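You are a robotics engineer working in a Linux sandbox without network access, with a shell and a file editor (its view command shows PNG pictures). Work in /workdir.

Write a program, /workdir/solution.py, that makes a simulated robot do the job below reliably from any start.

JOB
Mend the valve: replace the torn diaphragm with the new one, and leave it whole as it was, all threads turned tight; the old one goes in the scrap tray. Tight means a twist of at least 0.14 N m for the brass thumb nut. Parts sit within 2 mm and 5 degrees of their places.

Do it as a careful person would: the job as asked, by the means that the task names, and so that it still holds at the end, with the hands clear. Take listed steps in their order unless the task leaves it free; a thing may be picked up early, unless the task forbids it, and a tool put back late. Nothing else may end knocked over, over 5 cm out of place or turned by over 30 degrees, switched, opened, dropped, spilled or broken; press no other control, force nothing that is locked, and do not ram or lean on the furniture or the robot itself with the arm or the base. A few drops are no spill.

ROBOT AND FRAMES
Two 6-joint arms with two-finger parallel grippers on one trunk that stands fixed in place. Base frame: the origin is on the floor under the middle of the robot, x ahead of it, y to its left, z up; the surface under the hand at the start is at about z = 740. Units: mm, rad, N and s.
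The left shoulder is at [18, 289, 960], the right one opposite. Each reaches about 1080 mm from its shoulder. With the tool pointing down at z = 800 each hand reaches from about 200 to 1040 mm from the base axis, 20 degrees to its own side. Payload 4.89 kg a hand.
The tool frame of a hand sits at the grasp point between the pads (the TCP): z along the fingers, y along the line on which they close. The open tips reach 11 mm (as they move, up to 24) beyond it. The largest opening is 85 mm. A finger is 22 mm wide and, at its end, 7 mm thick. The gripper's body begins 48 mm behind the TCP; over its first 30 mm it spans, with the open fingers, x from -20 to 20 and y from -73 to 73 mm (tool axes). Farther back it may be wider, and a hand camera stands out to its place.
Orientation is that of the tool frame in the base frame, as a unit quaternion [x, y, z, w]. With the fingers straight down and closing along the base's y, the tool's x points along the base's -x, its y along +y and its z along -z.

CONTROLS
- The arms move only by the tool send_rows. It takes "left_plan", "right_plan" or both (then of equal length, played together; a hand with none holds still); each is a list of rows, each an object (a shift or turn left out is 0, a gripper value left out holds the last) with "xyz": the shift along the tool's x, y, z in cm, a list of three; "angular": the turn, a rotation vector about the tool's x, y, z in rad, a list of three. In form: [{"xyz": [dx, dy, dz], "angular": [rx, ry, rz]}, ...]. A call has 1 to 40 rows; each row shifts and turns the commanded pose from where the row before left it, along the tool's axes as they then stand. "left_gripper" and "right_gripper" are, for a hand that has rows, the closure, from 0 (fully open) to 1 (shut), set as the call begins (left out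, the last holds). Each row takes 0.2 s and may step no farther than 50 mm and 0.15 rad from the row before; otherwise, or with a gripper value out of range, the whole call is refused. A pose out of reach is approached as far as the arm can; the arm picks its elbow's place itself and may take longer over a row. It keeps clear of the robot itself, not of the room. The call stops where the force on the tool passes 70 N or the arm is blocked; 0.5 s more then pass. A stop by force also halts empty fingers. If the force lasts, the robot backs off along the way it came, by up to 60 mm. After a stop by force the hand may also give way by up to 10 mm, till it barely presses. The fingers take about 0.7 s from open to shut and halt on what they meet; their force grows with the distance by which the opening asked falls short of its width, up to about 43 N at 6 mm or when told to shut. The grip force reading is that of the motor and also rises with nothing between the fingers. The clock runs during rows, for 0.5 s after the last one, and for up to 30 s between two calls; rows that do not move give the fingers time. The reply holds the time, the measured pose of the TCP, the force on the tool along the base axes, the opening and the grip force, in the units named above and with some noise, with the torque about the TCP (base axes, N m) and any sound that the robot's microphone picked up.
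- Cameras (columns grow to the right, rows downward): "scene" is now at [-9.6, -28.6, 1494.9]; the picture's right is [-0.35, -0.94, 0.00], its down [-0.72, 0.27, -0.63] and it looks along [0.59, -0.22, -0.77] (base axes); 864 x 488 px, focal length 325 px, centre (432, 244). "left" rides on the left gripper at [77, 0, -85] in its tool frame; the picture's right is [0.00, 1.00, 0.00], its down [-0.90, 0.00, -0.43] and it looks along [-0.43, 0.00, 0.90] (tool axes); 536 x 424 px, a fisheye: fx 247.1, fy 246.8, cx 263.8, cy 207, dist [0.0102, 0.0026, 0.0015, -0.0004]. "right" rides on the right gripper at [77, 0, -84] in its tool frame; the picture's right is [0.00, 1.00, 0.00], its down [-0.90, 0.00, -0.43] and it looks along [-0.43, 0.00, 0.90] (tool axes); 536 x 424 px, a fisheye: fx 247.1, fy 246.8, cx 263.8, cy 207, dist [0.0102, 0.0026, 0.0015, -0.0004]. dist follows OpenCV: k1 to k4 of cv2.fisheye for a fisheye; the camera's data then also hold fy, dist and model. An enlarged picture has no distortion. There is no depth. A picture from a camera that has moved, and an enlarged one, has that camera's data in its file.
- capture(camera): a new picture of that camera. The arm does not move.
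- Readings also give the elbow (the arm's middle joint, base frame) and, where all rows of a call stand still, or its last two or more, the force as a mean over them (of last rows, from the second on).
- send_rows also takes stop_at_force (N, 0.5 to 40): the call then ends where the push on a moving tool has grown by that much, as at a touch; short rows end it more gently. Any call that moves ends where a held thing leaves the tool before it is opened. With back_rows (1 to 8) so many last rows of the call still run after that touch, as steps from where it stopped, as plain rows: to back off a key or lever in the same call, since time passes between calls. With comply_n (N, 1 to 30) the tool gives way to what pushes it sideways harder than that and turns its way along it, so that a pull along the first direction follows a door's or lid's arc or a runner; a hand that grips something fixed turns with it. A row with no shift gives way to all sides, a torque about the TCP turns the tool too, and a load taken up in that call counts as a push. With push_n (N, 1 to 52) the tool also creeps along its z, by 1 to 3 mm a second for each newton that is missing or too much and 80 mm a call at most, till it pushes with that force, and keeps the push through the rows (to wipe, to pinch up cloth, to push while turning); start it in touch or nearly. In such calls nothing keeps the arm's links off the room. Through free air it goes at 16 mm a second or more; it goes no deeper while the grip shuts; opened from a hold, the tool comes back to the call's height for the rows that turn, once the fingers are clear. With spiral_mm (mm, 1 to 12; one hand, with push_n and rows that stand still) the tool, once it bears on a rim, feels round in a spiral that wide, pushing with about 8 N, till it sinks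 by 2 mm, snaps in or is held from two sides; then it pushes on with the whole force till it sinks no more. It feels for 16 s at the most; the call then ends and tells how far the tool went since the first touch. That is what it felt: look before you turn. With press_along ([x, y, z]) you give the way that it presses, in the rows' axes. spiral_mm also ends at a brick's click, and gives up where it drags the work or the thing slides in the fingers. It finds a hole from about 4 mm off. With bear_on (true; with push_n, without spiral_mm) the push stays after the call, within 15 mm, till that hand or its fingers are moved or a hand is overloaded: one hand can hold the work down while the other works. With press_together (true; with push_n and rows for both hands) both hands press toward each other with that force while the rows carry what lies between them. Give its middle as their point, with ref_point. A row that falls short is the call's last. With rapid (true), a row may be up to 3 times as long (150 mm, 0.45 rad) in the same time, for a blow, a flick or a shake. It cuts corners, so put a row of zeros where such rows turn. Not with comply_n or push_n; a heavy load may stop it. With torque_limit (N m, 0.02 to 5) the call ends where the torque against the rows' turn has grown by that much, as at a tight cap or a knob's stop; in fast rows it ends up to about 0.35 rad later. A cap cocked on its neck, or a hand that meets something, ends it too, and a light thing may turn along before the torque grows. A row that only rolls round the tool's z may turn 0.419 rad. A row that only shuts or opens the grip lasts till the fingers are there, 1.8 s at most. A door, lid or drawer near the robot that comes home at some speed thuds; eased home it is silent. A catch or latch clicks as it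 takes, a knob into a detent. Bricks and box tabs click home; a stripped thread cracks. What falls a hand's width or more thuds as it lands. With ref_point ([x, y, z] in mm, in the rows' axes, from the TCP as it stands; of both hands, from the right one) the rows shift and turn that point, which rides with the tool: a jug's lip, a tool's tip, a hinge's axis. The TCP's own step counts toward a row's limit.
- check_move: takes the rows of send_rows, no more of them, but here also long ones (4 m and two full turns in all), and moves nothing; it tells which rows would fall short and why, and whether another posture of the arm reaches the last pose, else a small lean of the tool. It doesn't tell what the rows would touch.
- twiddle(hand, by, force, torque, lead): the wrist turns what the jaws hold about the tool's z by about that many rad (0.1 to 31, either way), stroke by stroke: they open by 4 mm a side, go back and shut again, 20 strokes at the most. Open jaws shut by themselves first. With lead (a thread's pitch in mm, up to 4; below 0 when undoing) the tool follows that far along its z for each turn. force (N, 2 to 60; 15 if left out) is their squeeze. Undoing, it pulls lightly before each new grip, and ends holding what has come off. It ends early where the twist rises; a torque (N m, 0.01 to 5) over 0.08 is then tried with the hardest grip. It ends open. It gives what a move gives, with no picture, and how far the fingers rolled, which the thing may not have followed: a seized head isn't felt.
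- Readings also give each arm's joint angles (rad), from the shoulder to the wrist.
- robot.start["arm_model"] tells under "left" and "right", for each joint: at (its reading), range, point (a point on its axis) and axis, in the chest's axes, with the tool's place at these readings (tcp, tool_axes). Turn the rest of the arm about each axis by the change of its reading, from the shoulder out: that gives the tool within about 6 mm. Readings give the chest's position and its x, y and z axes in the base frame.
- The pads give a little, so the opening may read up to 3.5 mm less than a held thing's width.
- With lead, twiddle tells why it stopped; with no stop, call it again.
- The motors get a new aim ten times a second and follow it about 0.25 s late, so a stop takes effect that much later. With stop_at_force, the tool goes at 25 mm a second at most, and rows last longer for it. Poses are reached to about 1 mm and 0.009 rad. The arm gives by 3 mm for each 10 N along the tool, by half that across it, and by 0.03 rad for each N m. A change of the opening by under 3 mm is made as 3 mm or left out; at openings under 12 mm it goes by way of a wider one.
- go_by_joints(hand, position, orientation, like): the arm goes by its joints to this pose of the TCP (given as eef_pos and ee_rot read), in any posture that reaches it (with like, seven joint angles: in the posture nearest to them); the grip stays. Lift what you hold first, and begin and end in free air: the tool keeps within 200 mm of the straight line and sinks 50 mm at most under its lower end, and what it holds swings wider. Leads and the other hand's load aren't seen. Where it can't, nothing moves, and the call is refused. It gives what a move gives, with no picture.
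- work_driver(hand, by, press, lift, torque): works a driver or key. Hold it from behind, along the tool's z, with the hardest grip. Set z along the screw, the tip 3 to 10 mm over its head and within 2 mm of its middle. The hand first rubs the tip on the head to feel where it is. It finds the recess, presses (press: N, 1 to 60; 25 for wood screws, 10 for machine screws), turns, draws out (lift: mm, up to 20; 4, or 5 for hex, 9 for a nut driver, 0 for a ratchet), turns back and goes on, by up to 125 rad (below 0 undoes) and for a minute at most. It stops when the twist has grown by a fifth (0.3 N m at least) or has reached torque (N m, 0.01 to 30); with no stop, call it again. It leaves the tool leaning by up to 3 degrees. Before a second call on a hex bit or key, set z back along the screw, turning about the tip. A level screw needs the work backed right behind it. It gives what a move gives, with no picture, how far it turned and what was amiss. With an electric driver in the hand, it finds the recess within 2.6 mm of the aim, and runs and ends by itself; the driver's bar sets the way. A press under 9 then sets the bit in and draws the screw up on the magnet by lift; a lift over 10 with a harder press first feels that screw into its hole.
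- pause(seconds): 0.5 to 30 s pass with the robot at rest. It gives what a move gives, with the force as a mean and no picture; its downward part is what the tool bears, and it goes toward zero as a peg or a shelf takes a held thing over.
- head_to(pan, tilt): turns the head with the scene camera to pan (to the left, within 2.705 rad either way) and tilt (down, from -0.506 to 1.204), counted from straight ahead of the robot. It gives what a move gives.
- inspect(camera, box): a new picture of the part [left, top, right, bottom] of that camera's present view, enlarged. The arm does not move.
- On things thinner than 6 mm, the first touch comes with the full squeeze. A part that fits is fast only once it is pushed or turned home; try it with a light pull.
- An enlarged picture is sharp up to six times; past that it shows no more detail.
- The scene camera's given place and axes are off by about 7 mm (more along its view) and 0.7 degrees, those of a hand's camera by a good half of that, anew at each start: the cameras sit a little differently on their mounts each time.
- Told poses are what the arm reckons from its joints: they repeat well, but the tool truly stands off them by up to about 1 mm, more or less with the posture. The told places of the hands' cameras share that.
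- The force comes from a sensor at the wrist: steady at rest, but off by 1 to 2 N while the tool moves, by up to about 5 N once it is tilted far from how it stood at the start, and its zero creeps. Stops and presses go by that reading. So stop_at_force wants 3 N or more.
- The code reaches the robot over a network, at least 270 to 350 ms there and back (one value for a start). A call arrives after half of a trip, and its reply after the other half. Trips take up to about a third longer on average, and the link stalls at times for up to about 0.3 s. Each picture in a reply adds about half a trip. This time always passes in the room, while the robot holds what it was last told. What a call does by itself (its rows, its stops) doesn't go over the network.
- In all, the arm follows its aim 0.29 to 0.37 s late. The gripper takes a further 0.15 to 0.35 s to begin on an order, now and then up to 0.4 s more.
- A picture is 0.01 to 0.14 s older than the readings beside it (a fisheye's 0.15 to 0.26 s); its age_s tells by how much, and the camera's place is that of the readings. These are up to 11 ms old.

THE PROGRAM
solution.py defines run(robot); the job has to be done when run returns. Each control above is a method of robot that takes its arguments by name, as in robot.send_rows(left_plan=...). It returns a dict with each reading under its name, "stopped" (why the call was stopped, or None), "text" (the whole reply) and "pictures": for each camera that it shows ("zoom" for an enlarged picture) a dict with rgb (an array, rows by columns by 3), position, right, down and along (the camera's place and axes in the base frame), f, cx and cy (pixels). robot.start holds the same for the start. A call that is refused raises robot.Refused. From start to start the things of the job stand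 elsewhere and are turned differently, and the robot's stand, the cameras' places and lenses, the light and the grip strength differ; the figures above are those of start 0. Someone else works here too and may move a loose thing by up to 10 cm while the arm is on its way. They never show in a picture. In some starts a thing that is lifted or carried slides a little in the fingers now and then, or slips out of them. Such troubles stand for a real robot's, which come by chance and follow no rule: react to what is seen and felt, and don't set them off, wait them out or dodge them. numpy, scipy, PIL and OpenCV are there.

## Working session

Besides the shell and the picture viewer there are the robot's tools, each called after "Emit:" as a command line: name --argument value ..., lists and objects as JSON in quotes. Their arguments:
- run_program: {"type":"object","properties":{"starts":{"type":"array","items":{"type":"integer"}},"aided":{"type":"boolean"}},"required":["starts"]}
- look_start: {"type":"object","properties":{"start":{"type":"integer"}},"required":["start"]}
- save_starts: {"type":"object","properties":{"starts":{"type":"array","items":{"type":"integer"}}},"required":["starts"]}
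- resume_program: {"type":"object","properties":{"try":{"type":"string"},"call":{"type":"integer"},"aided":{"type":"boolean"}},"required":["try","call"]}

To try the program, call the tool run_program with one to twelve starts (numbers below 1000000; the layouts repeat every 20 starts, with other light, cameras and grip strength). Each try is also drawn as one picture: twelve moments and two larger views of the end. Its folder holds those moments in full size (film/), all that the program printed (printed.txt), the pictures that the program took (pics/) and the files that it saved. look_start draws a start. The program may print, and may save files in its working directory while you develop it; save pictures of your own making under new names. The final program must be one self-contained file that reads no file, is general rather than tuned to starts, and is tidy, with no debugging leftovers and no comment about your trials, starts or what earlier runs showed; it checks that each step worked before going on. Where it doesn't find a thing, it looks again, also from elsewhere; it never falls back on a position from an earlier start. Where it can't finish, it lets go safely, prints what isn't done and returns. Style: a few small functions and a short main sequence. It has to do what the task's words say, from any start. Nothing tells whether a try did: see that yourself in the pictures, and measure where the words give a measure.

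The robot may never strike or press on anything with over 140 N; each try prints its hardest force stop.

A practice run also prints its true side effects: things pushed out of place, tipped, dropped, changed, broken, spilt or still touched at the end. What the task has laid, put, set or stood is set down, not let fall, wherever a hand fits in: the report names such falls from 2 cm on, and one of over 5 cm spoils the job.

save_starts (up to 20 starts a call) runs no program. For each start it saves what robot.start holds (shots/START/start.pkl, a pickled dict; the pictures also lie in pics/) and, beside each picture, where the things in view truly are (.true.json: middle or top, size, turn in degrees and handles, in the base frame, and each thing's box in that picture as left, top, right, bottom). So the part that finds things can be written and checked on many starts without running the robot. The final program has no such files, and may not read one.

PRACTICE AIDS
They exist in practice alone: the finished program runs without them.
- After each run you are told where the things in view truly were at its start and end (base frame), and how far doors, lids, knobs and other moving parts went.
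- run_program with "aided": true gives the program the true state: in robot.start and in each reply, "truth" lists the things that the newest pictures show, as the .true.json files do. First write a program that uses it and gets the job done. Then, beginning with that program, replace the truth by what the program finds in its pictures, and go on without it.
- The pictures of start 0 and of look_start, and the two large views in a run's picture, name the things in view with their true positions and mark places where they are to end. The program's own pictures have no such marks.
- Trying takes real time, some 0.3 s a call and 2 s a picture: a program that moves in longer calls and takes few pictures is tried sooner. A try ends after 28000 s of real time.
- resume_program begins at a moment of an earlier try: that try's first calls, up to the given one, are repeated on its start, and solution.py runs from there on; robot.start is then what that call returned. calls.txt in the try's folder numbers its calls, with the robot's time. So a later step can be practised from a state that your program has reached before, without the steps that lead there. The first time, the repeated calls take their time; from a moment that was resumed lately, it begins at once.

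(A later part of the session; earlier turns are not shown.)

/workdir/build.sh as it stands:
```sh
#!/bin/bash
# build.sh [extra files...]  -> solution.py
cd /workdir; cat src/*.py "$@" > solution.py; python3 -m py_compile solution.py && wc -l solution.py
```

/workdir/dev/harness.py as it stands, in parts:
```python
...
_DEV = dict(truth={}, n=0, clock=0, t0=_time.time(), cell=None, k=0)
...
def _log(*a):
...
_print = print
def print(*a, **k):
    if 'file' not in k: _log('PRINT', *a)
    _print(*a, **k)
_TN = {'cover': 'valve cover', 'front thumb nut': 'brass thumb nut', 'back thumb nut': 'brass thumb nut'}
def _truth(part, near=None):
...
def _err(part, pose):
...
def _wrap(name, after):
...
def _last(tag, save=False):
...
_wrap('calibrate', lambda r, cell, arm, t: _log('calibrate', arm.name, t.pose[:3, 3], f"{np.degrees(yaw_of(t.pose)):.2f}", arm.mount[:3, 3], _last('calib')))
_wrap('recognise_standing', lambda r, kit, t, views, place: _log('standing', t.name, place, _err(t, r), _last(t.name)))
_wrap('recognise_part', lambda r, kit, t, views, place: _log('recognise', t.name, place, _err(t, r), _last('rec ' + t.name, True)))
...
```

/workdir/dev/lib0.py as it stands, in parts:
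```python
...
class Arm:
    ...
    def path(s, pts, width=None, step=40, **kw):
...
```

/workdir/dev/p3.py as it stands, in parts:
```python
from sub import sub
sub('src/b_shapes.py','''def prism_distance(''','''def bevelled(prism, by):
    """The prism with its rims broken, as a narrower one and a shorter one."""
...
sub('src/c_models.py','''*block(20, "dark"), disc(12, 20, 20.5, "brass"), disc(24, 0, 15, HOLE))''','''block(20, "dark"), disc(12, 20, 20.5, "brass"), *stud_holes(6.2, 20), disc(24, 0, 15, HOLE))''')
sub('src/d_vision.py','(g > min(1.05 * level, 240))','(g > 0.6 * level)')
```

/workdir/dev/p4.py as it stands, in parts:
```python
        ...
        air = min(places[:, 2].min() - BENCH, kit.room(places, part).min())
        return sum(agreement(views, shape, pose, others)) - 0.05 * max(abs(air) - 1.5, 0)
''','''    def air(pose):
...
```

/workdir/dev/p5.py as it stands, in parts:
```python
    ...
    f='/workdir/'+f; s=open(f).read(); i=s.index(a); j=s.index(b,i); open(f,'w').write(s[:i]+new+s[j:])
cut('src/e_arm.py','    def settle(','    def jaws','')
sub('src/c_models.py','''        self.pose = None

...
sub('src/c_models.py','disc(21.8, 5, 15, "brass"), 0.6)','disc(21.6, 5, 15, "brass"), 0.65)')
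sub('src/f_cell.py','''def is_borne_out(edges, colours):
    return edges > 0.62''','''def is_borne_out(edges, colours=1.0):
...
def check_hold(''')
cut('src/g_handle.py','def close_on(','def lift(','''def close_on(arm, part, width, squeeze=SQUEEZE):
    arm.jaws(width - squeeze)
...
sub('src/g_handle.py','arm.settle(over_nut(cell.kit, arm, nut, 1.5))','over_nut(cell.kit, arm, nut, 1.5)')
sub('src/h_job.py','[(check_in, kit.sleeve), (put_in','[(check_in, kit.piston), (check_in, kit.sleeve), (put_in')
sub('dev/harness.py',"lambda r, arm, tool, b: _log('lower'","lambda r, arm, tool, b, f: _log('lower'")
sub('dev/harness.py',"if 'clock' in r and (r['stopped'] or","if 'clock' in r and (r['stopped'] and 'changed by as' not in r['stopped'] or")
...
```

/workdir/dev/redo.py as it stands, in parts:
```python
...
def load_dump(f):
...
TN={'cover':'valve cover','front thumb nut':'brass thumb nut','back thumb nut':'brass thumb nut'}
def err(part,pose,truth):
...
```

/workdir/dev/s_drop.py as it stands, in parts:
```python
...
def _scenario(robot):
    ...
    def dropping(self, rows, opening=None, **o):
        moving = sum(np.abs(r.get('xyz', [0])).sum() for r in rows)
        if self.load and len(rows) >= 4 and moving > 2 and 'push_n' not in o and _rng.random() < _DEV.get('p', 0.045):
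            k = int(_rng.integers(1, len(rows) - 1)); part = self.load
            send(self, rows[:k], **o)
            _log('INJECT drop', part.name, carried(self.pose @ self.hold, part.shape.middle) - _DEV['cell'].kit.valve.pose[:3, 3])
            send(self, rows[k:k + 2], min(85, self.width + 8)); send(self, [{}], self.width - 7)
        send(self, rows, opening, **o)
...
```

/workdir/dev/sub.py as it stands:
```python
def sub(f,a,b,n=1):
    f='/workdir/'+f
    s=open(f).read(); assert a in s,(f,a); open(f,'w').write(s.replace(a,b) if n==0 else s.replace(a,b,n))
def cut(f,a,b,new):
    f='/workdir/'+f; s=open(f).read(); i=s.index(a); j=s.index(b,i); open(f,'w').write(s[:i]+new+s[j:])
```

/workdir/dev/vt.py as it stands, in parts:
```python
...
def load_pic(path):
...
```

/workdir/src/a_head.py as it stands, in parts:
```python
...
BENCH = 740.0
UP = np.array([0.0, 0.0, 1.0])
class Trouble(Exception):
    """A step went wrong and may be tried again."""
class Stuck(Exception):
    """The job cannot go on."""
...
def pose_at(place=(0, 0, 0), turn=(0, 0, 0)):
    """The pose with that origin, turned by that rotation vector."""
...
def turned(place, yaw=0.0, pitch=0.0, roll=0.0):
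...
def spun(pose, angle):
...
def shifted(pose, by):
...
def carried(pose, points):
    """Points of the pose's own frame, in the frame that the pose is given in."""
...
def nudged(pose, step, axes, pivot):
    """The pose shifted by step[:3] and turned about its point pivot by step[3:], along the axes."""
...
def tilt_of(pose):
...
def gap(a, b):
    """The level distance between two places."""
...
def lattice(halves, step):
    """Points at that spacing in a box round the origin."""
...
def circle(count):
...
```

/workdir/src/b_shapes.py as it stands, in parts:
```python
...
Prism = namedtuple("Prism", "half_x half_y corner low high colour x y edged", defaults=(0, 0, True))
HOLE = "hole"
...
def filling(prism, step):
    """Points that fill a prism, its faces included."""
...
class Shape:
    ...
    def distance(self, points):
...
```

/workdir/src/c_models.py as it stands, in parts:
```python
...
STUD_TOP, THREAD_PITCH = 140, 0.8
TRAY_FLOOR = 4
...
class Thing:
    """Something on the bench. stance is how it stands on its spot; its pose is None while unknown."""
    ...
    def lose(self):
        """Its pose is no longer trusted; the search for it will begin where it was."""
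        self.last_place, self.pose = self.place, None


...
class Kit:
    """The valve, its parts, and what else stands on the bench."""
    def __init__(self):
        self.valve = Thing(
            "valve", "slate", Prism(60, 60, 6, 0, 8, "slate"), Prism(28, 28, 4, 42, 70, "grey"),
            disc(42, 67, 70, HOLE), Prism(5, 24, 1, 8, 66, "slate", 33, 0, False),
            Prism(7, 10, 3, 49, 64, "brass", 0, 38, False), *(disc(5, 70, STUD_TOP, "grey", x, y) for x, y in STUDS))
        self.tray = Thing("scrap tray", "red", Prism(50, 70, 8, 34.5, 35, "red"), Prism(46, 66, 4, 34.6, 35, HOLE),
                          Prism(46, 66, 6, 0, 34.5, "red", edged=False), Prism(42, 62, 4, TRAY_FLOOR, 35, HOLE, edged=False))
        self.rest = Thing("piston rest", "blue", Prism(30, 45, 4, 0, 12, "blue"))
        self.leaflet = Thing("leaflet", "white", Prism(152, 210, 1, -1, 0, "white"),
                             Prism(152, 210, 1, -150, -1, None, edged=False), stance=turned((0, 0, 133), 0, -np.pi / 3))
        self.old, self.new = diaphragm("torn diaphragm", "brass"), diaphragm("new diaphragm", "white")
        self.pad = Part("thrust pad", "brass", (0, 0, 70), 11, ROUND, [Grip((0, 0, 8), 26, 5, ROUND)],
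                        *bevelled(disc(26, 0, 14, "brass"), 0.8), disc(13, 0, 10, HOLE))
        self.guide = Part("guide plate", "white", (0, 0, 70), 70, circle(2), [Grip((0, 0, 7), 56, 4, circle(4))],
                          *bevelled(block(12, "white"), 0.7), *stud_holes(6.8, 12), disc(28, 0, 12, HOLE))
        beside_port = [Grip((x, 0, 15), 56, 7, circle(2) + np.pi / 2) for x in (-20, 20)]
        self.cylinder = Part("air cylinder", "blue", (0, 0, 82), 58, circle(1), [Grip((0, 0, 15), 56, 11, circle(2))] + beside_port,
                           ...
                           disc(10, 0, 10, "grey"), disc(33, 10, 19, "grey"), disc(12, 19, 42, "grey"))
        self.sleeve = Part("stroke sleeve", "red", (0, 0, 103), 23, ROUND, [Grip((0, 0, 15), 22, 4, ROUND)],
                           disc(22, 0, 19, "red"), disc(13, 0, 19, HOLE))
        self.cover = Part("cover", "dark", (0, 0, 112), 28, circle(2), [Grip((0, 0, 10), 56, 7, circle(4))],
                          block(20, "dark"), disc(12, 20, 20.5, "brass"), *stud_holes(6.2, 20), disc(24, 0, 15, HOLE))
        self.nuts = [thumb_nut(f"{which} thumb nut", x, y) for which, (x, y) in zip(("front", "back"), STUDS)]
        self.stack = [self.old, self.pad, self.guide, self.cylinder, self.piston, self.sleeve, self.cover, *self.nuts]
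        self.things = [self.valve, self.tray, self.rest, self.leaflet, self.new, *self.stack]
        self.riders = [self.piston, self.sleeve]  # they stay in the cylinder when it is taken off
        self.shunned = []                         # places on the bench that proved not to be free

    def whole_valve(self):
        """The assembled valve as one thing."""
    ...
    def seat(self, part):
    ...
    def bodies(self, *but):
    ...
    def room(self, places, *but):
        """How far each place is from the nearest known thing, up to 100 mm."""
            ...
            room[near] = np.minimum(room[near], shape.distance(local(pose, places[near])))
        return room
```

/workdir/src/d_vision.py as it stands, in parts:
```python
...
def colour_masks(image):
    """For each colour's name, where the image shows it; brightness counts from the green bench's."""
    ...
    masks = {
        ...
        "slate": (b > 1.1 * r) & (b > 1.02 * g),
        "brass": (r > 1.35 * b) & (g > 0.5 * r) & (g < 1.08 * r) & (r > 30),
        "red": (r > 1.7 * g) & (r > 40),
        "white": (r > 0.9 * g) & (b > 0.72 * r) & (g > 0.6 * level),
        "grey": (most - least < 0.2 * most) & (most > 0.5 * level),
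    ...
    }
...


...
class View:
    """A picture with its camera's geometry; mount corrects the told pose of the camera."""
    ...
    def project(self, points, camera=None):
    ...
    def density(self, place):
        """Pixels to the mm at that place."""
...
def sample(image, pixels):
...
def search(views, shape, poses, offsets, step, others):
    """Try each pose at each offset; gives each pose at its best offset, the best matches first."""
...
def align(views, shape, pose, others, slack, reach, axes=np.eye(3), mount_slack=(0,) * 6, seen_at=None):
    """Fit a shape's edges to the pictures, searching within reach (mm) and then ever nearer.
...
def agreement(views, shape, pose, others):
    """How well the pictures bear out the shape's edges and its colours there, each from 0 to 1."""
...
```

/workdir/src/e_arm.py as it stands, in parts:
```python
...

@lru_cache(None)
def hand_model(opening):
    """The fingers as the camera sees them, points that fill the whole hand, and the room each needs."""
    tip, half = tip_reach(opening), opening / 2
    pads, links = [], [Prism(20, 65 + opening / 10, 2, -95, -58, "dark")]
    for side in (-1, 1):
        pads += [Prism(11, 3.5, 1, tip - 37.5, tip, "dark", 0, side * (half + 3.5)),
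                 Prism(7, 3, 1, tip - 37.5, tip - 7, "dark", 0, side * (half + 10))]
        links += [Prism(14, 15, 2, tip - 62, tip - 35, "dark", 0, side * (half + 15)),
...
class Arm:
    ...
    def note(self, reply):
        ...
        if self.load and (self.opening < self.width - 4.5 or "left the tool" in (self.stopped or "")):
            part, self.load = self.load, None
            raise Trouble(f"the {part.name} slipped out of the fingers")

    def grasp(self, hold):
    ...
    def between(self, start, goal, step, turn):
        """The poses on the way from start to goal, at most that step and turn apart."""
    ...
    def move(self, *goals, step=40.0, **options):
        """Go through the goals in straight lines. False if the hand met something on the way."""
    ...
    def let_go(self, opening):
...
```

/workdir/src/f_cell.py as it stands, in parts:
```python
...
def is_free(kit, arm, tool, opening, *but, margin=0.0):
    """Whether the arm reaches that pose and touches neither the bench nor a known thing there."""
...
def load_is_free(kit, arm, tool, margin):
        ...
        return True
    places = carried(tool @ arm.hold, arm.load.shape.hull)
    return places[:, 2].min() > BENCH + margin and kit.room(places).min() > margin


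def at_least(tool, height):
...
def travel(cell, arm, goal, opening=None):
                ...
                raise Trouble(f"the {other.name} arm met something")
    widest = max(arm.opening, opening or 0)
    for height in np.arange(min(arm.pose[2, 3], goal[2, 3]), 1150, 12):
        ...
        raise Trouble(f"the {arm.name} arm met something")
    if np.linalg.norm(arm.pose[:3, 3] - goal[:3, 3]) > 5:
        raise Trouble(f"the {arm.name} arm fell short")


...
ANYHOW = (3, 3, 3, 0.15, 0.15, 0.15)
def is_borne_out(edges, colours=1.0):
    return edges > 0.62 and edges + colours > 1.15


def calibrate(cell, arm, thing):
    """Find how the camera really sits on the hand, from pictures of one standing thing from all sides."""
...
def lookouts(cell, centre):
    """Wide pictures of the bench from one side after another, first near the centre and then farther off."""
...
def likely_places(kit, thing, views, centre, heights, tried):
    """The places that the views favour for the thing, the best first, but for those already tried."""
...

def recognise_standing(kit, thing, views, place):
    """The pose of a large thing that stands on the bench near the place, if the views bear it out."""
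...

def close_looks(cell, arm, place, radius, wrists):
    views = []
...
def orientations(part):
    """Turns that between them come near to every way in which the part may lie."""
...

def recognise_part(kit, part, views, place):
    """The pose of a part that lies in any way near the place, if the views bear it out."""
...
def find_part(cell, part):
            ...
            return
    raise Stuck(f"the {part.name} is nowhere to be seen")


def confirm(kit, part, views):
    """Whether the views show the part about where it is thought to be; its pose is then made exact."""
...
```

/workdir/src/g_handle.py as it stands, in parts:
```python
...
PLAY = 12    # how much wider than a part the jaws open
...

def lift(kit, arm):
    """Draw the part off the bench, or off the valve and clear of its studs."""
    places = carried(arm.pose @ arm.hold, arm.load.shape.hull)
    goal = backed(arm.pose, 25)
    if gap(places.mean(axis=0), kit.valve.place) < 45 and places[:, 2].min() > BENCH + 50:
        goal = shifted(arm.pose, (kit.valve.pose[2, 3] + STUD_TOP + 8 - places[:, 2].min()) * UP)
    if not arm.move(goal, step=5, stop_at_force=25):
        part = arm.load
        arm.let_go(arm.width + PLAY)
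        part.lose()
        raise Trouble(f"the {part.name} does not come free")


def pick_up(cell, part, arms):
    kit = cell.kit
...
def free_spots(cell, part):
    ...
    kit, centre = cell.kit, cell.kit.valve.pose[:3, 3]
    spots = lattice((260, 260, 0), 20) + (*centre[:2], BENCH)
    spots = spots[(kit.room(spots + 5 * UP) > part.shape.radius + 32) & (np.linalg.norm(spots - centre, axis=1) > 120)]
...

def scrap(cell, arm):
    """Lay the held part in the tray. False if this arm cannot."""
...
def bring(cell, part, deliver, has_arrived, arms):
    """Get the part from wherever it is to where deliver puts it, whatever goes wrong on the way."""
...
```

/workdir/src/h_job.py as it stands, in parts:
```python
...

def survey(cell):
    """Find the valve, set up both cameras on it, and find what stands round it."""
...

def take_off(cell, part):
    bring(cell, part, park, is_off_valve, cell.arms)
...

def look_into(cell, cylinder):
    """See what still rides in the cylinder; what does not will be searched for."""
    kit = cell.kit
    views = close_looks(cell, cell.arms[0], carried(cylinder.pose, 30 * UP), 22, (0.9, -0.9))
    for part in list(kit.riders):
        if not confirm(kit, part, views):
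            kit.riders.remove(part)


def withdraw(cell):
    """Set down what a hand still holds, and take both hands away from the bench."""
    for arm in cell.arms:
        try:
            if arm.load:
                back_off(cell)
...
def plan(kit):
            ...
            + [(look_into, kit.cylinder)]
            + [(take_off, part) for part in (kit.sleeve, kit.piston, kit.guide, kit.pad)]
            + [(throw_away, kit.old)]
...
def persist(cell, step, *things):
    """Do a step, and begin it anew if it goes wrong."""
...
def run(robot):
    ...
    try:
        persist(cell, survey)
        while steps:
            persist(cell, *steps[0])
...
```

View /workdir/pics/a.png

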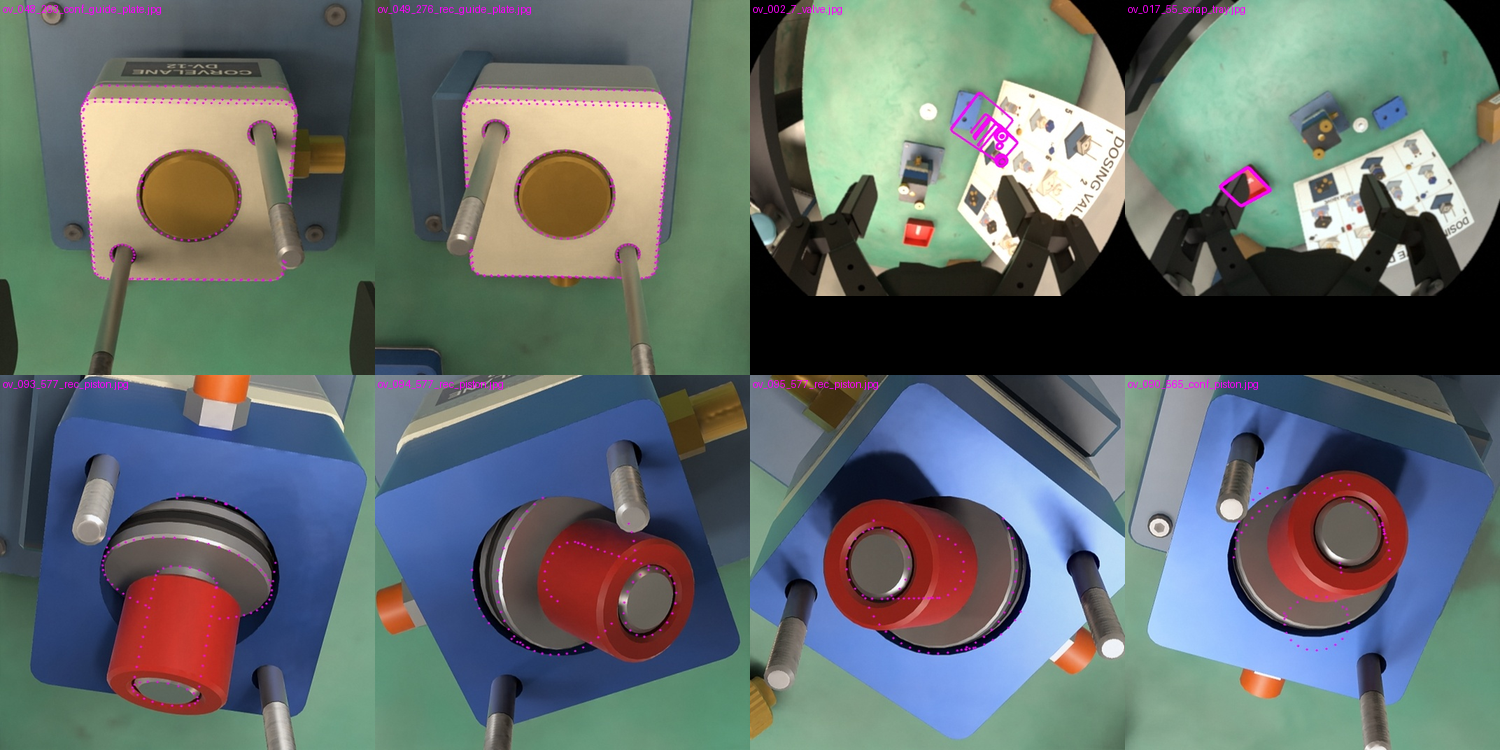

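```bash
cd /workdir/dev && cat > t10.py <<'E'
from redo import *
rows=[]
for s in range(20):
  for cam in ('left','right'):
    p=load_pic(f'/workdir/shots/{s}/pics/000_{cam}.png'); tr=json.load(open(f'/workdir/shots/{s}/pics/000_{cam}.true.json'))
    im=cv2.GaussianBlur(p['rgb'].astype(np.float32),(0,0),0.8); m=colour_masks(im)
    bench=np.median(im[m['green']>0],axis=0)
    t=[t for t in tr if t['name']=='new diaphragm']
    if not t: continue
    l,tp,r,b=t[0]['box']; d=np.median(im[(tp+b)//2-3:(tp+b)//2+4,(l+r)//2-3:(l+r)//2+4].reshape(-1,3),axis=0)
    rows.append([*bench,*d])
a=np.array(rows); b=a[:,:3]; d=a[:,3:]
print(len(a),'bench g range',b[:,1].min(),b[:,1].max())
for n,x in (('bench',b),('white',d),('white/bench',d/b)):
    q=np.c_[x[:,0]/x[:,1],x[:,2]/x[:,1]]; print(n,'r/g,b/g mean',q.mean(0),'sd',q.std(0),'min',q.min(0),'max',q.max(0))
print((d/b)[:,1].round(2))
E
python3 t10.py
```

```text
Traceback (most recent call last):
  File "/workdir/dev/t10.py", line 8, in <module>
    t=[t for t in tr if t['name']=='new diaphragm']
                        ~^^^^^^^^
TypeError: string indices must be integers, not 'str'
```

```bash
cd /workdir/dev && sed -i "s/    t=\[t for t in tr if/    tr=tr.get('things',tr) if isinstance(tr,dict) else tr\n    t=[t for t in tr if/" t10.py && python3 t10.py
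```

```text
40 bench g range 113.96168 232.69554
bench r/g,b/g mean [0.68 0.82] sd [0.03 0.04] min [0.6  0.75] max [0.75 0.92]
white r/g,b/g mean [1.02 0.96] sd [0.03 0.03] min [0.92 0.86] max [1.11 1.04]
white/bench r/g,b/g mean [1.49 1.16] sd [0.06 0.03] min [1.37 1.09] max [1.6  1.23]
[1.09 1.47 1.39 1.49 1.55 1.52 1.54 1.47 1.39 1.65 1.48 1.54 1.57 1.47 1.56 1.53 1.44 1.59 1.47 1.45 1.42 1.44 1.49 1.59 1.32 1.33 1.57 1.63 1.59 1.42 1.5  1.49 1.49 1.44 1.6  1.63 1.44 1.54 1.3
 1.37]
```

```bash
cd /workdir/dev && python3 - <<'E'
from sub import *
c='src/c_models.py'; d='src/d_vision.py'; e='src/e_arm.py'; f='src/f_cell.py'; g='src/g_handle.py'; h='src/h_job.py'
cut(c,'        self.tray = Thing(','        self.rest =','''        self.tray = Thing("scrap tray", "red", Prism(50, 70, 8, 34.5, 35, "red"), Prism(46, 66, 4, 34.6, 35, HOLE),
                          Prism(46, 66, 6, 0, 34.5, "red", edged=False), Prism(40, 60, 4, 0, TRAY_FLOOR, "red", edged=False),
                          Prism(43, 63, 4, TRAY_FLOOR + 0.6, 150, HOLE, edged=False))
''')
sub(c,'Prism(40, 60, 4, 0, TRAY_FLOOR, "red"','Prism(40, 60, 4, 0, TRAY_FLOOR + 0.2, "red"')
sub(d,'"brass": (r > 1.35 * b)','"brass": (r > 1.45 * b)')
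sub(d,'(b > 0.72 * r) & (g > 0.6 * level)','(b > 0.62 * r) & (g > 0.6 * level)')
sub(c,'''        self.riders = [self.piston''','''        self.reversible = [self.guide, self.sleeve]
        self.riders = [self.piston''')
sub(c,'''        self.riders = [self.piston, self.sleeve]  # they stay in the cylinder when it is taken off
        self.shunned = []                         # places''','''        self.riders = [self.piston, self.sleeve]  # they stay in the cylinder when it is taken off
        self.shunned = []                         # places''')
sub(c,'''        return room
''','''        return room

    def air(self, places, *but):
        """The same, with the bench."""
        return np.minimum(self.room(places, *but), places[:, 2] - BENCH)
''')
sub('src/b_shapes.py','''    @lru_cache(None)
    def skin(self):''','''    @lru_cache(None)
    def core(self):
        """Points well inside the thing."""
        points = np.vstack([filling(p, self.radius / 12) for p in self.solids])
        return points[self.distance(points) < -1]

    @lru_cache(None)
    def skin(self):''')
sub(e,'''            part, self.load = self.load, None
''','''            part, self.load = self.load, None
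            part.last_place = carried(self.pose @ self.hold, part.shape.middle)
''')
cut(f,'    widest = max(arm.opening','    if np.linalg.norm(arm.pose[:3, 3] - goal','''    openings = {round(arm.opening), round(opening or arm.opening)}
    for height in np.arange(min(arm.pose[2, 3], goal[2, 3]), 1150, 12):
        rise, fall = at_least(arm.pose, height), at_least(goal, height)
        way = [rise, fall] + arm.between(rise, fall, 12, 0.15)
        if all(load_is_free(cell.kit, arm, tool, 7) and is_free(cell.kit, arm, tool, width, margin=10)
               for tool in way for width in openings):
            break
    else:
        rise, fall = at_least(arm.pose, 1000), at_least(goal, 1000)
    step = 20 if arm.load else 40
    risen = rise[2, 3] < arm.pose[2, 3] + 1 or arm.move(rise, step=step)
    if not (risen and arm.move(fall, step=step, opening=opening) and arm.move(goal, step=step)):
        raise Trouble(f"the {arm.name} arm met something")
''')
sub(f,'''    places = carried(tool @ arm.hold, arm.load.shape.hull)
    return places[:, 2].min() > BENCH + margin and kit.room(places).min() > margin
''','''    return kit.air(carried(tool @ arm.hold, np.vstack([arm.load.shape.hull, arm.load.shape.skin()[0]]))).min() > margin
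''')
sub(f,'''    return edges > 0.62 and edges + colours > 1.15
''','''    return edges > 0.8 or (edges > 0.6 and colours > 0.4)


def is_apart(kit, thing, pose):
    """Whether the thing at that pose leaves the other things their places."""
    return np.mean(kit.air(carried(pose, thing.shape.core()), thing) < -0.5) < 0.15
''')
cut(f,'def recognise_standing(','def close_looks','''def recognise_standing(kit, thing, views, places):
    """The pose of a large thing that stands on the bench near one of the places, if the views bear it out."""
    shape, others = thing.shape, kit.bodies(thing)
    step = 4 if shape.radius < 120 else 10
    found, most = None, 0.9
    for place in places:
        poses = [turned((*place[:2], BENCH), yaw) @ thing.stance for yaw in circle(36)]
        for pose in search(views, shape, poses, lattice((14 * step, 14 * step, 0), step), step, others)[:4]:
            pose = align(views, shape, pose, others, (8, 8, 0, 0, 0, 0.1), 2 * step)[0]
            edges, colours = agreement(views, shape, pose, others)
            if edges > 0.33 and edges + colours > most and is_apart(kit, thing, pose):
                found, most = pose, edges + colours
        if most > 1.3:
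            break
    return found


def find_standing(cell, things, centre):
    """Find large things that stand on the bench, looking from ever more sides."""
    views = []
    for view in lookouts(cell, centre):
        views.append(view)
        for thing in things:
            if thing.pose is None and len(views) > 1:
                places = likely_places(cell.kit, thing, views, centre, [thing.stance[2, 3] + 10], [])
                thing.pose = recognise_standing(cell.kit, thing, views, places)
        if all(thing.pose is not None for thing in things):
            return


''')
cut(f,'def recognise_part(','def confirm(','''def candidate_places(kit, part, views, place, step):
    """The places near the given one that best suit the part's colour, and where something bears it."""
    places = place + lattice((30, 30, 24), step)
    air = kit.air(places, part)
    places = places[(places[:, 2] > BENCH + 1) & (air < part.shape.radius + step)]
    score = -0.004 * np.linalg.norm(places - place, axis=1)
    for view in views:
        blur = 0.4 * part.shape.radius * view.density(place)
        score += sample(cv2.GaussianBlur(view.masks[part.colour] - view.masks["green"], (0, 0), blur), view.project(places))
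    return places[np.argsort(-score)[:400]]


def recognise_part(kit, part, views, place):
    """The pose of a part that lies in any way near the place, if the views bear it out."""
    shape, others = part.shape, kit.bodies(part)
    step = shape.radius / 7
    places = candidate_places(kit, part, views, place, step)
    poses = [shifted(pose, places[0] - carried(pose, shape.middle)) for pose in orientations(part)]
    best = search(views, shape, poses, places - places[0], step, others)[:8]

    def merit(pose):
        air = kit.air(carried(pose, shape.hull), part).min()
        return sum(agreement(views, shape, pose, others)) - 0.05 * max(air - 1.5, 0) - (not is_apart(kit, part, pose))

    def flipped(pose):
        return nudged(pose, np.r_[0, 0, 0, 1, -1, 0] * np.pi / np.sqrt(2), pose[:3, :3], shape.middle)

    pose = max((align(views, shape, pose, others, ANYHOW, 1.5 * step)[0] for pose in best), key=merit)
    twins = [spun(twin, spin) for twin in (pose, flipped(pose)) for spin in ([0] if part.round else circle(4))]
    pose = max((align(views, shape, twin, others, ANYHOW, 1.0)[0] for twin in twins), key=merit)
    if part in kit.reversible and tilt_of(pose) > np.pi / 2:
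        pose = flipped(pose)
    return pose if is_apart(kit, part, pose) and is_borne_out(*agreement(views, shape, pose, others)) else None


def beneath(kit, part, place):
    """Where the part comes to rest if it falls straight down from the place."""
    column = place - np.arange(0, 500, 2)[:, None] * UP
    return column[np.argmax(kit.air(column, part) < part.shape.middle[2] + 3)]


def leads(cell, part):
    """Places where the part may lie: under where it was last, where wide pictures suggest, and its seat."""
    kit, views, tried = cell.kit, [], []
    if part.last_place is not None:
        yield beneath(kit, part, part.last_place)
    heights = np.arange(0.6 * part.shape.middle[2] + 3, 160, 8)
    for view in lookouts(cell, kit.valve.place):
        views.append(view)
        if len(views) > 1:
            yield from likely_places(kit, part, views, kit.valve.place, heights, tried)
        if len(views) == 2:
            yield carried(kit.seat(part), part.shape.middle)


def find_part(cell, part):
    """Search the bench and the valve for a part."""
    for place in leads(cell, part):
        arm = next((arm for arm in cell.arms if gap(arm.base, place) < 930), cell.arms[0])
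        views = close_looks(cell, arm, place, part.shape.radius + 16, (2.1, 0, -2.1))
        part.pose = recognise_part(cell.kit, part, views, place) if len(views) > 1 else None
        if part.pose is not None:
            return
    raise Trouble(f"the {part.name} is nowhere to be seen")


''')
cut(g,'def lift(kit, arm):','def pick_up(','''def lift(kit, arm):
    """Draw the part off what it lies on, along its own axis where that points up, and clear of the studs."""
    part, pose = arm.load, arm.pose @ arm.hold
    goals = [shifted(arm.pose, 25 * (pose[:3, 2] if 0.15 < tilt_of(pose) < 1 else UP))]
    lowest = carried(pose, part.shape.hull)[:, 2].min()
    if gap(pose[:3, 3], kit.valve.place) < 45 and lowest > BENCH + 50:
        goals.append(at_least(goals[0], arm.pose[2, 3] + kit.valve.pose[2, 3] + STUD_TOP + 8 - lowest))
    if not arm.move(*goals, step=5, stop_at_force=25):
        arm.let_go(arm.width + PLAY)
        part.lose()
        raise Trouble(f"the {part.name} does not come free")


''')
sub(g,'''def scrap(cell''','''def stands_on_bench(kit, part):
    return tilt_of(part.pose) < 0.1 and part.pose[2, 3] < BENCH + 3


def scrap(cell''')
cut(h,'def survey(cell):','def take_off','''def find_valve(cell):
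    """Find the valve and set up both cameras on it."""
    kit = cell.kit
    whole = kit.whole_valve()
    find_standing(cell, [whole], np.array([680, 50, BENCH]))
    if whole.pose is None:
        raise Trouble("the valve is nowhere to be seen")
    for arm in reversed(cell.arms):
        calibrate(cell, arm, whole)
    kit.valve.pose = whole.pose
    for part in kit.stack:
        part.pose = kit.seat(part)


def look_round(cell):
    """Find what stands round the valve."""
    kit = cell.kit
    find_standing(cell, [kit.leaflet, kit.tray, kit.rest], kit.valve.place)
    if kit.tray.pose is None:
        raise Trouble("the scrap tray is nowhere to be seen")
    find_part(cell, kit.new)


''')
sub(h,'''        persist(cell, survey)
''','''        persist(cell, find_valve)
        persist(cell, look_round)
''')
cut(h,'def look_into(','def withdraw','''def look_into(cell, cylinder):
    """See that the piston and the sleeve still ride in the cylinder; if not, find them and part them."""
    kit = cell.kit
    if kit.riders:
        views = close_looks(cell, cell.arms[0], carried(cylinder.pose, 30 * UP), 22, (0.9, -0.9))
        if all(confirm(kit, part, views) for part in kit.riders):
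            return
        kit.bodies()
        while kit.riders:
            kit.riders.pop().lose()
    bring(cell, kit.sleeve, park, stands_on_bench, cell.arms)


''')
sub(h,'for part in (kit.sleeve, kit.piston, kit.guide, kit.pad)]','for part in (kit.piston, kit.guide, kit.pad)]')
H='dev/harness.py'
sub(H,"_wrap('recognise_standing', lambda r, kit, t, views, place: _log('standing', t.name, place, _err(t, r), _last(t.name)))",
"_wrap('recognise_standing', lambda r, kit, t, views, place: _log('standing', t.name, len(views), _err(t, r), r is not None and (agreement(views, t.shape, r, kit.bodies(t)), _last(t.name, True))[1]))")
E
cd /workdir; grep -n "room" src/f_cell.py src/g_handle.py
```

```text
src/f_cell.py:18:    return np.all(places[:, 2] - BENCH > needed) and np.all(kit.room(places, *but) > needed)
src/f_cell.py:122:    room = kit.room(places, thing)
src/f_cell.py:123:    score -= 9 * (room < 2) + 0.02 * np.maximum(np.minimum(room, places[:, 2] - BENCH) - heights[0], 0)
src/g_handle.py:158:    """Places on the bench that both arms reach, with room for the part and the fingers, nearest first."""
src/g_handle.py:161:    spots = spots[(kit.room(spots + 5 * UP) > part.shape.radius + 32) & (np.linalg.norm(spots - centre, axis=1) > 120)]
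src/g_handle.py:175:    raise Stuck(f"there is no room for the {arm.load.name}")
src/g_handle.py:207:    """The pose of the held part in its seat, turned so that the hand has room there; None if there is none."""
```

```bash
cd /workdir/dev && python3 - <<'E'
from sub import *
c='src/c_models.py'; f='src/f_cell.py'; h='src/h_job.py'
sub(c,'''        self.last_place, self.pose = self.place, None
''','''        if self.pose is not None:
            self.last_place, self.pose = self.place, None
''')
sub(h,'        kit.bodies()\n','')
sub(f,'raise Trouble(f"the {part.name} is nowhere to be seen")','raise Stuck(f"the {part.name} is nowhere to be seen")')
sub(f,'''    return np.mean(kit.air(carried(pose, thing.shape.core()), thing) < -0.5) < 0.15
''','''    core = carried(pose, thing.shape.core())
    return np.sum(kit.room(core, thing) < -0.5) <= 0.15 * len(core)
''')
sub(f,'max(air - 1.5, 0)','max(abs(air) - 1.5, 0)')
E
cat > t11.py <<'E'
from redo import *
kit=Kit()
out=[]
for s in range(0,20,2):
    p=load_pic(f'/workdir/shots/{s}/pics/000_right.png'); tr=json.load(open(f'/workdir/shots/{s}/pics/000_right.true.json'))['things']
    t=[t for t in tr if t['name']=='scrap tray']
    if not t: continue
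    v=View(p,np.eye(4),(hand_model(85)[0],pose_at((0,0,3000))))
    pose=align([v],kit.tray.shape,pose_at((*t[0]['centre'][:2],740)),[],(8,8,0,0,0,.1),8)[0]
    out.append(agreement([v],kit.tray.shape,pose,[]))
print(np.array(out).T)
rng=np.random.default_rng(0)
for f in sorted(glob.glob('/workdir/runs/027_start1*/dump_*.pkl')):
    tag=glob.glob(os.path.dirname(f)+f'/ov_{f[-7:-4]}_*')[0]
    if '_rec_' not in tag: continue
    views,pose,others,truth,kind,name=load_dump(f)
    part=next(t for t in kit.things if t.name==name)
    c=[t for t in truth if TN.get(name,name) in t['name'] and 'centre' in t]
    mid=carried(pose,part.shape.middle); c=[t for t in c if np.linalg.norm(mid-t['centre'])<15]
    if not c or 'new dia' in name and rng.random()<0.6: continue
    kit.bodies=lambda *a: others; t0=time.time()
    p=recognise_part(kit,part,views,np.array(c[0]['centre'])+rng.normal(0,7,3))
    print(f[14:26],f[-7:-4],name,None if p is None else (err(part,p,truth),round(np.degrees(tilt_of(p))),np.array(agreement(views,part.shape,p,others))),c[0]['tilt'],f"{time.time()-t0:.0f}s",flush=True)
E
timeout 570 python3 t11.py
```

```text
[[0.8  0.9  0.88 0.7  0.7  0.6  0.8  0.7 ]
 [0.87 0.86 0.86 0.77 0.74 0.83 0.83 0.77]]
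027_start101 023 new diaphragm (array([ 0.41,  0.  , -0.6 ]), 1, array([0.92, 0.97])) 0 3s
027_start101 033 cover (array([-0.09, -0.6 , -0.05]), 0, array([0.96, 0.84])) 0 25s
027_start102 028 new diaphragm (array([ 1.95, -0.33,  1.03]), 0, array([0.91, 0.97])) 0 3s
027_start102 047 piston None 0 4s
027_start102 051 guide plate (array([ 1.14, -1.27,  1.67]), 0, array([0.9, 1. ])) 0 19s
027_start102 063 guide plate (array([ 1.06, -1.03,  1.67]), 0, array([0.9, 1. ])) 0 23s
027_start102 067 guide plate (array([ 1.19, -1.4 ,  1.66]), 0, array([0.9, 1. ])) 0 20s
027_start102 082 guide plate (array([ 1.12, -1.24,  1.74]), 0, array([0.95, 0.99])) 0 20s
027_start102 086 guide plate (array([ 1.08, -1.22,  1.34]), 0, array([0.91, 1.  ])) 0 20s
027_start102 104 guide plate (array([ 1.24, -1.13,  1.67]), 0, array([0.91, 0.99])) 0 20s
027_start102 108 guide plate (array([ 1.11, -1.41,  1.57]), 0, array([0.89, 1.  ])) 0 21s
027_start102 126 guide plate (array([ 1.14, -1.31,  1.78]), 0, array([0.91, 0.99])) 0 20s
027_start102 130 guide plate (array([ 1.13, -1.32,  1.12]), 0, array([0.88, 1.  ])) 0 18s
027_start102 142 guide plate (array([ 1.12, -1.25,  1.6 ]), 0, array([0.94, 0.99])) 0 23s
027_start102 146 guide plate (array([ 1.21, -1.25,  1.63]), 0, array([0.9 , 0.99])) 0 23s
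027_start102 158 guide plate (array([ 1.26, -1.19,  1.64]), 0, array([0.94, 0.99])) 0 23s
027_start102 162 guide plate (array([ 1.17, -1.31,  1.68]), 0, array([0.91, 1.  ])) 0 20s
027_start102 183 guide plate (array([ 1.23, -1.27,  1.95]), 0, array([0.9 , 0.99])) 0 20s
027_start106 064 torn diaphragm (array([-0.64, -0.68, -0.34]), 4, array([0.96, 0.94])) 5 4s
027_start106 088 torn diaphragm (array([ 0.16, -0.7 ,  0.05]), 0, array([0.94, 0.95])) 0 4s
027_start108 035 front thumb nut (array([0.25, 0.3 , 0.37]), 0, array([0.96, 0.87])) 0 4s
027_start108 097 cover (array([0.26, 0.2 , 0.59]), 0, array([0.89, 0.92])) 0 21s
027_start112 023 new diaphragm (array([ 0.12,  0.31, -0.65]), 1, array([0.9 , 0.96])) 0 4s
027_start112 070 torn diaphragm (array([ 0.04, -0.04, -0.42]), 1, array([0.96, 0.95])) 0 4s
027_start113 030 back thumb nut (array([ 0.71, -0.93,  0.98]), 90, array([0.98, 0.99])) 90 4s
027_start114 023 new diaphragm (array([ 0.19,  1.13, -0.29]), 0, array([0.93, 0.96])) 0 4s
027_start114 027 front thumb nut (array([0.28, 0.35, 0.63]), 179, array([0.95, 0.96])) 180 4s
027_start114 037 cover (array([ 0.19,  0.17, -0.17]), 90, array([0.98, 0.98])) 90 21s
027_start114 048 guide plate (array([-0.36,  0.65,  0.06]), 0, array([0.92, 0.96])) 0 26s
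027_start114 080 air cylinder (array([0.17, 1.49, 0.05]), 0, array([0.83, 0.82])) 0 23s
027_start114 084 air cylinder (array([-0.17,  1.22, -0.14]), 0, array([0.81, 0.8 ])) 0 25s
027_start114 095 piston (array([0.1 , 0.06, 1.03]), 37, array([0.64, 0.45])) 35 5s
027_start114 098 piston (array([-0.75, -0.19,  0.26]), 37, array([0.63, 0.46])) 35 4s
027_start114 125 piston None 35 4s
```

```bash
cd /workdir && grep -h -E "calibrate" runs/027_start1*/log.txt | grep -v raised | cut -c21-140; grep -E "(confirm|recognise) (piston|stroke)" runs/027_start1*/log.txt | sed 's/ at \[[^]]*\]//' | cut -c15-18,48-200 | grep -v "^114.*recog"
```

```text
 calibrate right [568.96 -50.7  741.1 ] 0.43 [ 2.03 -2.19  1.96] agree [0.82 0.78] ov9
 calibrate left [570.25 -50.21 740.57] 0.13 [ 3.26 -0.07 -5.36] agree [0.8  0.79] ov14
 calibrate right [768.83  50.51 741.36] 0.03 [-1.81 -0.89 -9.34] agree [0.88 0.88] ov9
 calibrate left [770.44  49.66 739.8 ] 0.22 [2.1  3.2  5.97] agree [0.88 0.8 ] ov14
 calibrate right [619.34 -50.49 741.13] 0.46 [ -2.85   1.26 -10.93] agree [0.85 0.84] ov9
 calibrate left [621.06 -51.01 741.26] -0.13 [ 3.22 -4.07 -1.25] agree [0.86 0.72] ov14
 calibrate right [669.74 101.11 739.91] -0.05 [ 3.65  2.45 -7.22] agree [0.88 0.86] ov9
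 calibrate left [669.42  99.22 740.49] 0.15 [ 0.41 -0.25 -3.92] agree [0.82 0.78] ov14
 calibrate right [771.98 150.54 739.88] -0.43 [1.47 3.75 6.72] agree [0.89 0.88] ov8
 calibrate left [770.61 150.73 739.68] 0.40 [-1.34 -2.24  1.06] agree [0.86 0.79] ov13
 calibrate right [671.42 149.17 739.54] -0.01 [-2.68  0.59  5.92] agree [0.9 0.9] ov9
 calibrate left [669.57 150.18 739.1 ] 0.32 [1.2  3.84 2.26] agree [0.87 0.75] ov14
 calibrate right [669.26 148.9  739.6 ] -0.02 [ 3.02  0.32 -2.02] agree [0.91 0.91] ov9
 calibrate left [670.02 150.39 739.55] 0.42 [0.7  0.51 1.82] agree [0.85 0.83] ov14
 calibrate right [719.06  50.02 739.87] 0.38 [-1.33  1.68  7.41] agree [0.87 0.88] ov9
 calibrate left [720.14  48.38 740.58] 0.07 [-1.65 -1.76 -3.74] agree [0.86 0.81] ov14
 calibrate right [671.67  49.35 740.72] -0.27 [ 1.14 -1.58 -5.94] agree [0.86 0.84] ov9
 calibrate left [670.09  50.82 739.79] 0.21 [-1.25 -0.36  7.3 ] agree [0.87 0.76] ov14
101/confirm piston 2 tilt 0.3 yaw -3.7 | err [-0.39 -0.94  1.21] tilt 0 yaw -90.0 True agree [0.86 0.82] ov41
101/confirm stroke sleeve 2 tilt 2.0 yaw -1.6 | err [ 0.27 -0.71  1.8 ] tilt 0 yaw -90.0 True agree [0.86 0.88] ov43
102/confirm piston 2 tilt 0.5 yaw 0.3 | err [ 1.51 -1.78  1.95] tilt 0 yaw -90.0 False agree [0.66 0.48] ov42
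102/confirm stroke sleeve 2 tilt 0.7 yaw -2.1 | err [ 0.82 -1.31  1.66] tilt 0 yaw -90.0 True agree [0.81 0.64] ov44
102/recognise piston [ 540.61 -230.77  763.  ] tilt 0.4 yaw -19.1 | err [ 1.08 -0.82  0.14] tilt 0 yaw -90.0 agree [0.92 0.37] ov47
106/confirm piston 2 tilt 0.5 yaw -1.6 | err [-1.55 -1.73  1.1 ] tilt 0 yaw -90.0 True agree [0.87 0.84] ov40
106/confirm stroke sleeve 2 tilt 0.7 yaw -3.3 | err [-0.8  -0.19  0.44] tilt 0 yaw -90.0 True agree [0.95 0.81] ov42
108/confirm piston 2 tilt 1.0 yaw 1.1 | err [0.34 1.29 0.11] tilt 0 yaw -90.0 True agree [0.78 0.74] ov46
108/confirm stroke sleeve 2 tilt 1.0 yaw -5.4 | err [ 0.77  1.01 -0.13] tilt 0 yaw -90.0 True agree [0.95 0.84] ov48
108/confirm piston 2 tilt 2.0 yaw -3.3 | err [ 0.64  0.93 -0.72] tilt 0 yaw -90.0 True agree [0.77 0.61] ov76
108/confirm stroke sleeve 2 tilt 0.3 yaw -2.7 | err [ 0.63  1.24 -0.73] tilt 0 yaw -90.0 True agree [0.98 0.91] ov78
112/confirm piston 2 tilt 0.4 yaw -4.3 | err [-0.34 -0.07  0.19] tilt 0 yaw -90.0 True agree [0.85 0.72] ov37
112/confirm stroke sleeve 2 tilt 2.1 yaw -2.3 | err [-0.15  0.08  0.71] tilt 0 yaw -90.0 True agree [0.91 0.84] ov39
113/confirm piston 2 tilt 1.2 yaw 0.3 | err [-1.21 -1.69  1.37] tilt 0 yaw -90.0 True agree [0.84 0.72] ov38
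113/confirm stroke sleeve 2 tilt 1.3 yaw -4.9 | err [-0.35 -1.66  1.91] tilt 0 yaw -90.0 True agree [0.79 0.85] ov40
114/confirm piston 2 tilt 1.6 yaw 0.4 | err [0.01 0.62 0.26] tilt 0 yaw -90.0 True agree [0.82 0.67] ov42
114/confirm stroke sleeve 2 tilt 0.5 yaw -2.3 | err [ 0.54  0.36 -0.57] tilt 0 yaw -90.0 True agree [0.96 0.79] ov44
114/confirm piston 2 tilt 2.9 yaw 0.5 | err [ 1.01 -7.66 -5.66] tilt 35 yaw -120.0 False agree [0.46 0.4 ] ov90
114/confirm stroke sleeve 2 tilt 2.7 yaw -0.7 | err [-0.07 -5.1  -6.34] tilt 36 yaw -134.0 False agree [0.37 0.54] ov92
```

```bash
cd /workdir && for s in 101 102 106 108 112 113 114; do echo -n "$s: "; grep -h "calibrate left" runs/027_start$s/log.txt | tail -1 | grep -oE "\[[0-9. -]*\]" | head -1 | tr '\n' ' '; grep -E "lower (front|back|cover|air|guide|thrust)" runs/027_start$s/log.txt | head -6 | grep -oE "[-0-9.]+ xy" | tr -d 'xy' | tr '\n' ' '; echo -n " | hold z err: "; grep -E "hold (front|back|cover|air|guide|thrust)" runs/027_start$s/log.txt | head -6 | grep -oE "err \[[^]]*\]" | awk '{gsub(/\]/,""); printf "%s ", $NF}'; echo; done; grep -E "lower|spiral|call|=====.*put_in" runs/027_start108/log.txt | tail -32 | cut -c1-180
```

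```text
101: [770.44  49.66 739.8 ] -0.14  -0.08  0.39  0.43  0.24   | hold z err: -0.77 -0.7 0.29 -0.12 0.32 
102: [621.06 -51.01 741.26] 1.48  1.14  1.36  1.38   | hold z err: 0.98 0.83 1.19 1.77 
106: [669.42  99.22 740.49] 0.23  0.49  0.66  0.88  1.53  0.23   | hold z err: -0.38 0.39 1.23 0.1 1.14 -0.1 
108: [770.61 150.73 739.68] -0.40  -0.05  0.14  0.30  -0.38  -0.66   | hold z err: -0.3 0.3 -0.13 0.15 -0.74 -0.28 
112: [670.02 150.39 739.55] -0.59  -0.24  -0.36  -0.13  -0.19  -0.98   | hold z err: -0.66 -0.26 -0.01 -0.27 -0.39 -0.82 
113: [720.14  48.38 740.58] 0.09  0.39  0.71  0.41  -0.10   | hold z err: -0.45 0.88 0.87 0.64 -0.16 
114: [670.09  50.82 739.79] 0.05  0.53  -0.20  -0.49  1.93  0.34   | hold z err: -0.27 0.4 -0.88 -0.43 0.24 0.33 
[ 163   374s   412r]    call send_rows left [650.7 150.4 845.2] F [0.3, -0.3, 0.4] o 30.0  thud
[ 242   558s   587r] lower back thumb nut -0.40 xy [-0.4  -0.52] F [0.9 0.  0.9]
[ 261   592s   620r] lower cover -0.05 xy [ 0.04 -0.94] F [0.6 0.2 0.1]
[ 280   627s   659r] lower air cylinder 0.14 xy [ 0.19 -0.07] F [ 0.7 -0.5 -1.1]
[ 307   677s   713r] lower guide plate 0.30 xy [ 0.78 -0.24] F [ 0.7 -0.8  1.2]
[ 313   686s   723r]    call send_rows left [733.3 146.9 879.2] F [-4.2, -0.4, 2.3] o 37.8 stopped in row 7 (left hand): the force on the tool passed its limit a 
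[ 328   716s   759r] lower thrust pad -0.38 xy [-0.82 -0.22] F [ 0.9 -0.5  1.7]
[ 349   761s   809r] lower torn diaphragm -3.85 xy [0.51 0.07] F [-0.3  0.3  0.6]
[ 368   800s   848r] lower new diaphragm 2.20 xy [0.35 0.09] F [ 0.2 -0.7  0.9]
[ 369   809s   858r]    call send_rows left [771.1 149.2 834.9] F [0.8, 1.4, 0.6] o 11.7 stopped in row 2 (left hand): it sank and bears again, or is held from 
[ 379   824s   874r] ===== put_in new diaphragm at [770.3  150.17 813.8 ] tilt 0.8 yaw -0.7 | err [ 0.3   1.17 -0.2 ] tilt 0 yaw 65.0
[ 393   855s   909r] lower thrust pad -0.66 xy [0.35 0.28] F [0.5 0.  1.2]
[ 403   870s   924r] ===== put_in thrust pad at [769.91 151.01 817.03] tilt 1.1 yaw 14.9 | err [-0.09  1.01  0.03] tilt 0 yaw -75.0
[ 418   905s   961r] lower guide plate 0.30 xy [ 0.34 -0.83] F [ 0.9 -2.   9.8]
[ 428   919s   975r] ===== put_in guide plate at [770.86 150.36 816.59] tilt 0.5 yaw 0.0 | err [0.86 0.36 0.59] tilt 0 yaw -90.0
[ 443   952s  1021r] lower air cylinder 0.13 xy [ 0.28 -0.33] F [ 0.8 -0.4 -1.2]
[ 453   968s  1037r] ===== put_in air cylinder at [770.85 145.87 837.14] tilt 0.2 yaw 0.9 | err [0.85 0.87 0.14] tilt 0 yaw -90.0
[ 461   982s  1049r] ===== put_in piston at [770.76 151.35 845.15] tilt 0.2 yaw 0.9 | err [0.76 1.35 0.15] tilt 0 yaw -90.0
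[ 461   982s  1049r] ===== put_in stroke sleeve at [770.63 151.24 851.27] tilt 0.3 yaw -2.7 | err [ 0.63  1.24 -0.73] tilt 0 yaw -90.0
[ 470  1002s  1064r]    call send_rows left [610.3 230.1 907.5] F [0.4, -0.4, 0.2] o 64.7  thud
[ 568  1306s  1447r] lower cover 0.27 xy [ 0.37 -0.21] F [-0.3 -0.5 10. ]
[ 578  1320s  1468r] ===== put_in cover at [771.21 151.25 862.15] tilt 0.3 yaw -179.3 | err [1.21 1.25 0.15] tilt 0 yaw -90.0
[ 591  1349s  1496r] lower front thumb nut -0.02 xy [-0.13 -0.15] F [ 1.3 -0.4  1.7]
[ 638  1458s  1601r]    call send_rows left [751.2 169.7 898.7] F [1.7, -1.1, 1.0] o 21.1 stopped in row 3 (left hand): the torque grew by the amount asked; the 
[ 661  1501s  1649r] lower back thumb nut -0.13 xy [-0.13 -0.54] F [0.3 0.  2.3]
[ 703  1601s  1760r]    call send_rows left [789.5 131.1 898.8] F [-1.5, -1.3, 1.4] o 20.3 stopped in row 14 (left hand): the torque grew by the amount asked; th 
[ 718  1641s  1816r]    call twiddle left [751.3 168.5 898.7] F [1.0, -0.3, 0.8] o 31.6 the twist at the wrist rose to the torque asked for 
[ 724  1668s  1870r]    call twiddle left [789.3 131.1 899.3] F [0.7, -0.8, 1.2] o 31.6 the twist at the wrist rose to the torque asked for 
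```

```bash
cd /workdir/dev && python3 - <<'E'
from sub import *
g='src/g_handle.py'; h='src/h_job.py'
sub(g,'spots = lattice((260, 260, 0), 20) + (*centre[:2], BENCH)','spots = lattice((260, 260, 0), 20) + centre')
cut(h,'def look_into(','def withdraw','''def look_into(cell, cylinder):
    """See that the sleeve still stands on the piston in the cylinder; if not, find it and set it aside."""
    kit = cell.kit
    if kit.riders:
        if confirm(kit, kit.sleeve, close_looks(cell, cell.arms[0], kit.sleeve.place, 22, (0.9, -0.9))):
            return
        while kit.riders:
            kit.riders.pop().lose()
    bring(cell, kit.sleeve, park, stands_on_bench, cell.arms)


''')
sub(h,'kit.sleeve.place, 22','carried(cylinder.pose, 30 * UP), 22')
sub('dev/harness.py',"    _print(*a, **k)\n","    if not str(a[0]).startswith(('Not done', 'Trying')): _print(*a, **k)\n")
sub('dev/s_drop.py',"_rng.random() < _DEV.get('p', 0.045)","_rng.random() < (0.14 if o.get('stop_at_force') == 25 else 0.03)")
E
cd /workdir; cat > dev/sum.sh <<'E'
#!/bin/bash
# sum.sh RUN : short account of each start
for d in /workdir/runs/$1_start*; do echo "--- $(basename $d) $(tail -1 $d/log.txt | cut -c1-20)"; grep -E "INJECT|left the tool|PRINT (Try|Stop|While)|recognise|False|passed its limit|Error|blocked" $d/log.txt | grep -v "slipped out" | sed -E 's/ at \[[^]]*\]//; s/yaw [-0-9.]*//g; s/ +/ /g; s/ [0-9]+s [0-9]+r\]/]/' | cut -c1-${2:-125} | tail -n +2 | head -${3:-14}; done
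E
chmod +x dev/sum.sh; ./build.sh dev/harness.py dev/s_drop.py
```

```text
1576 solution.py
```

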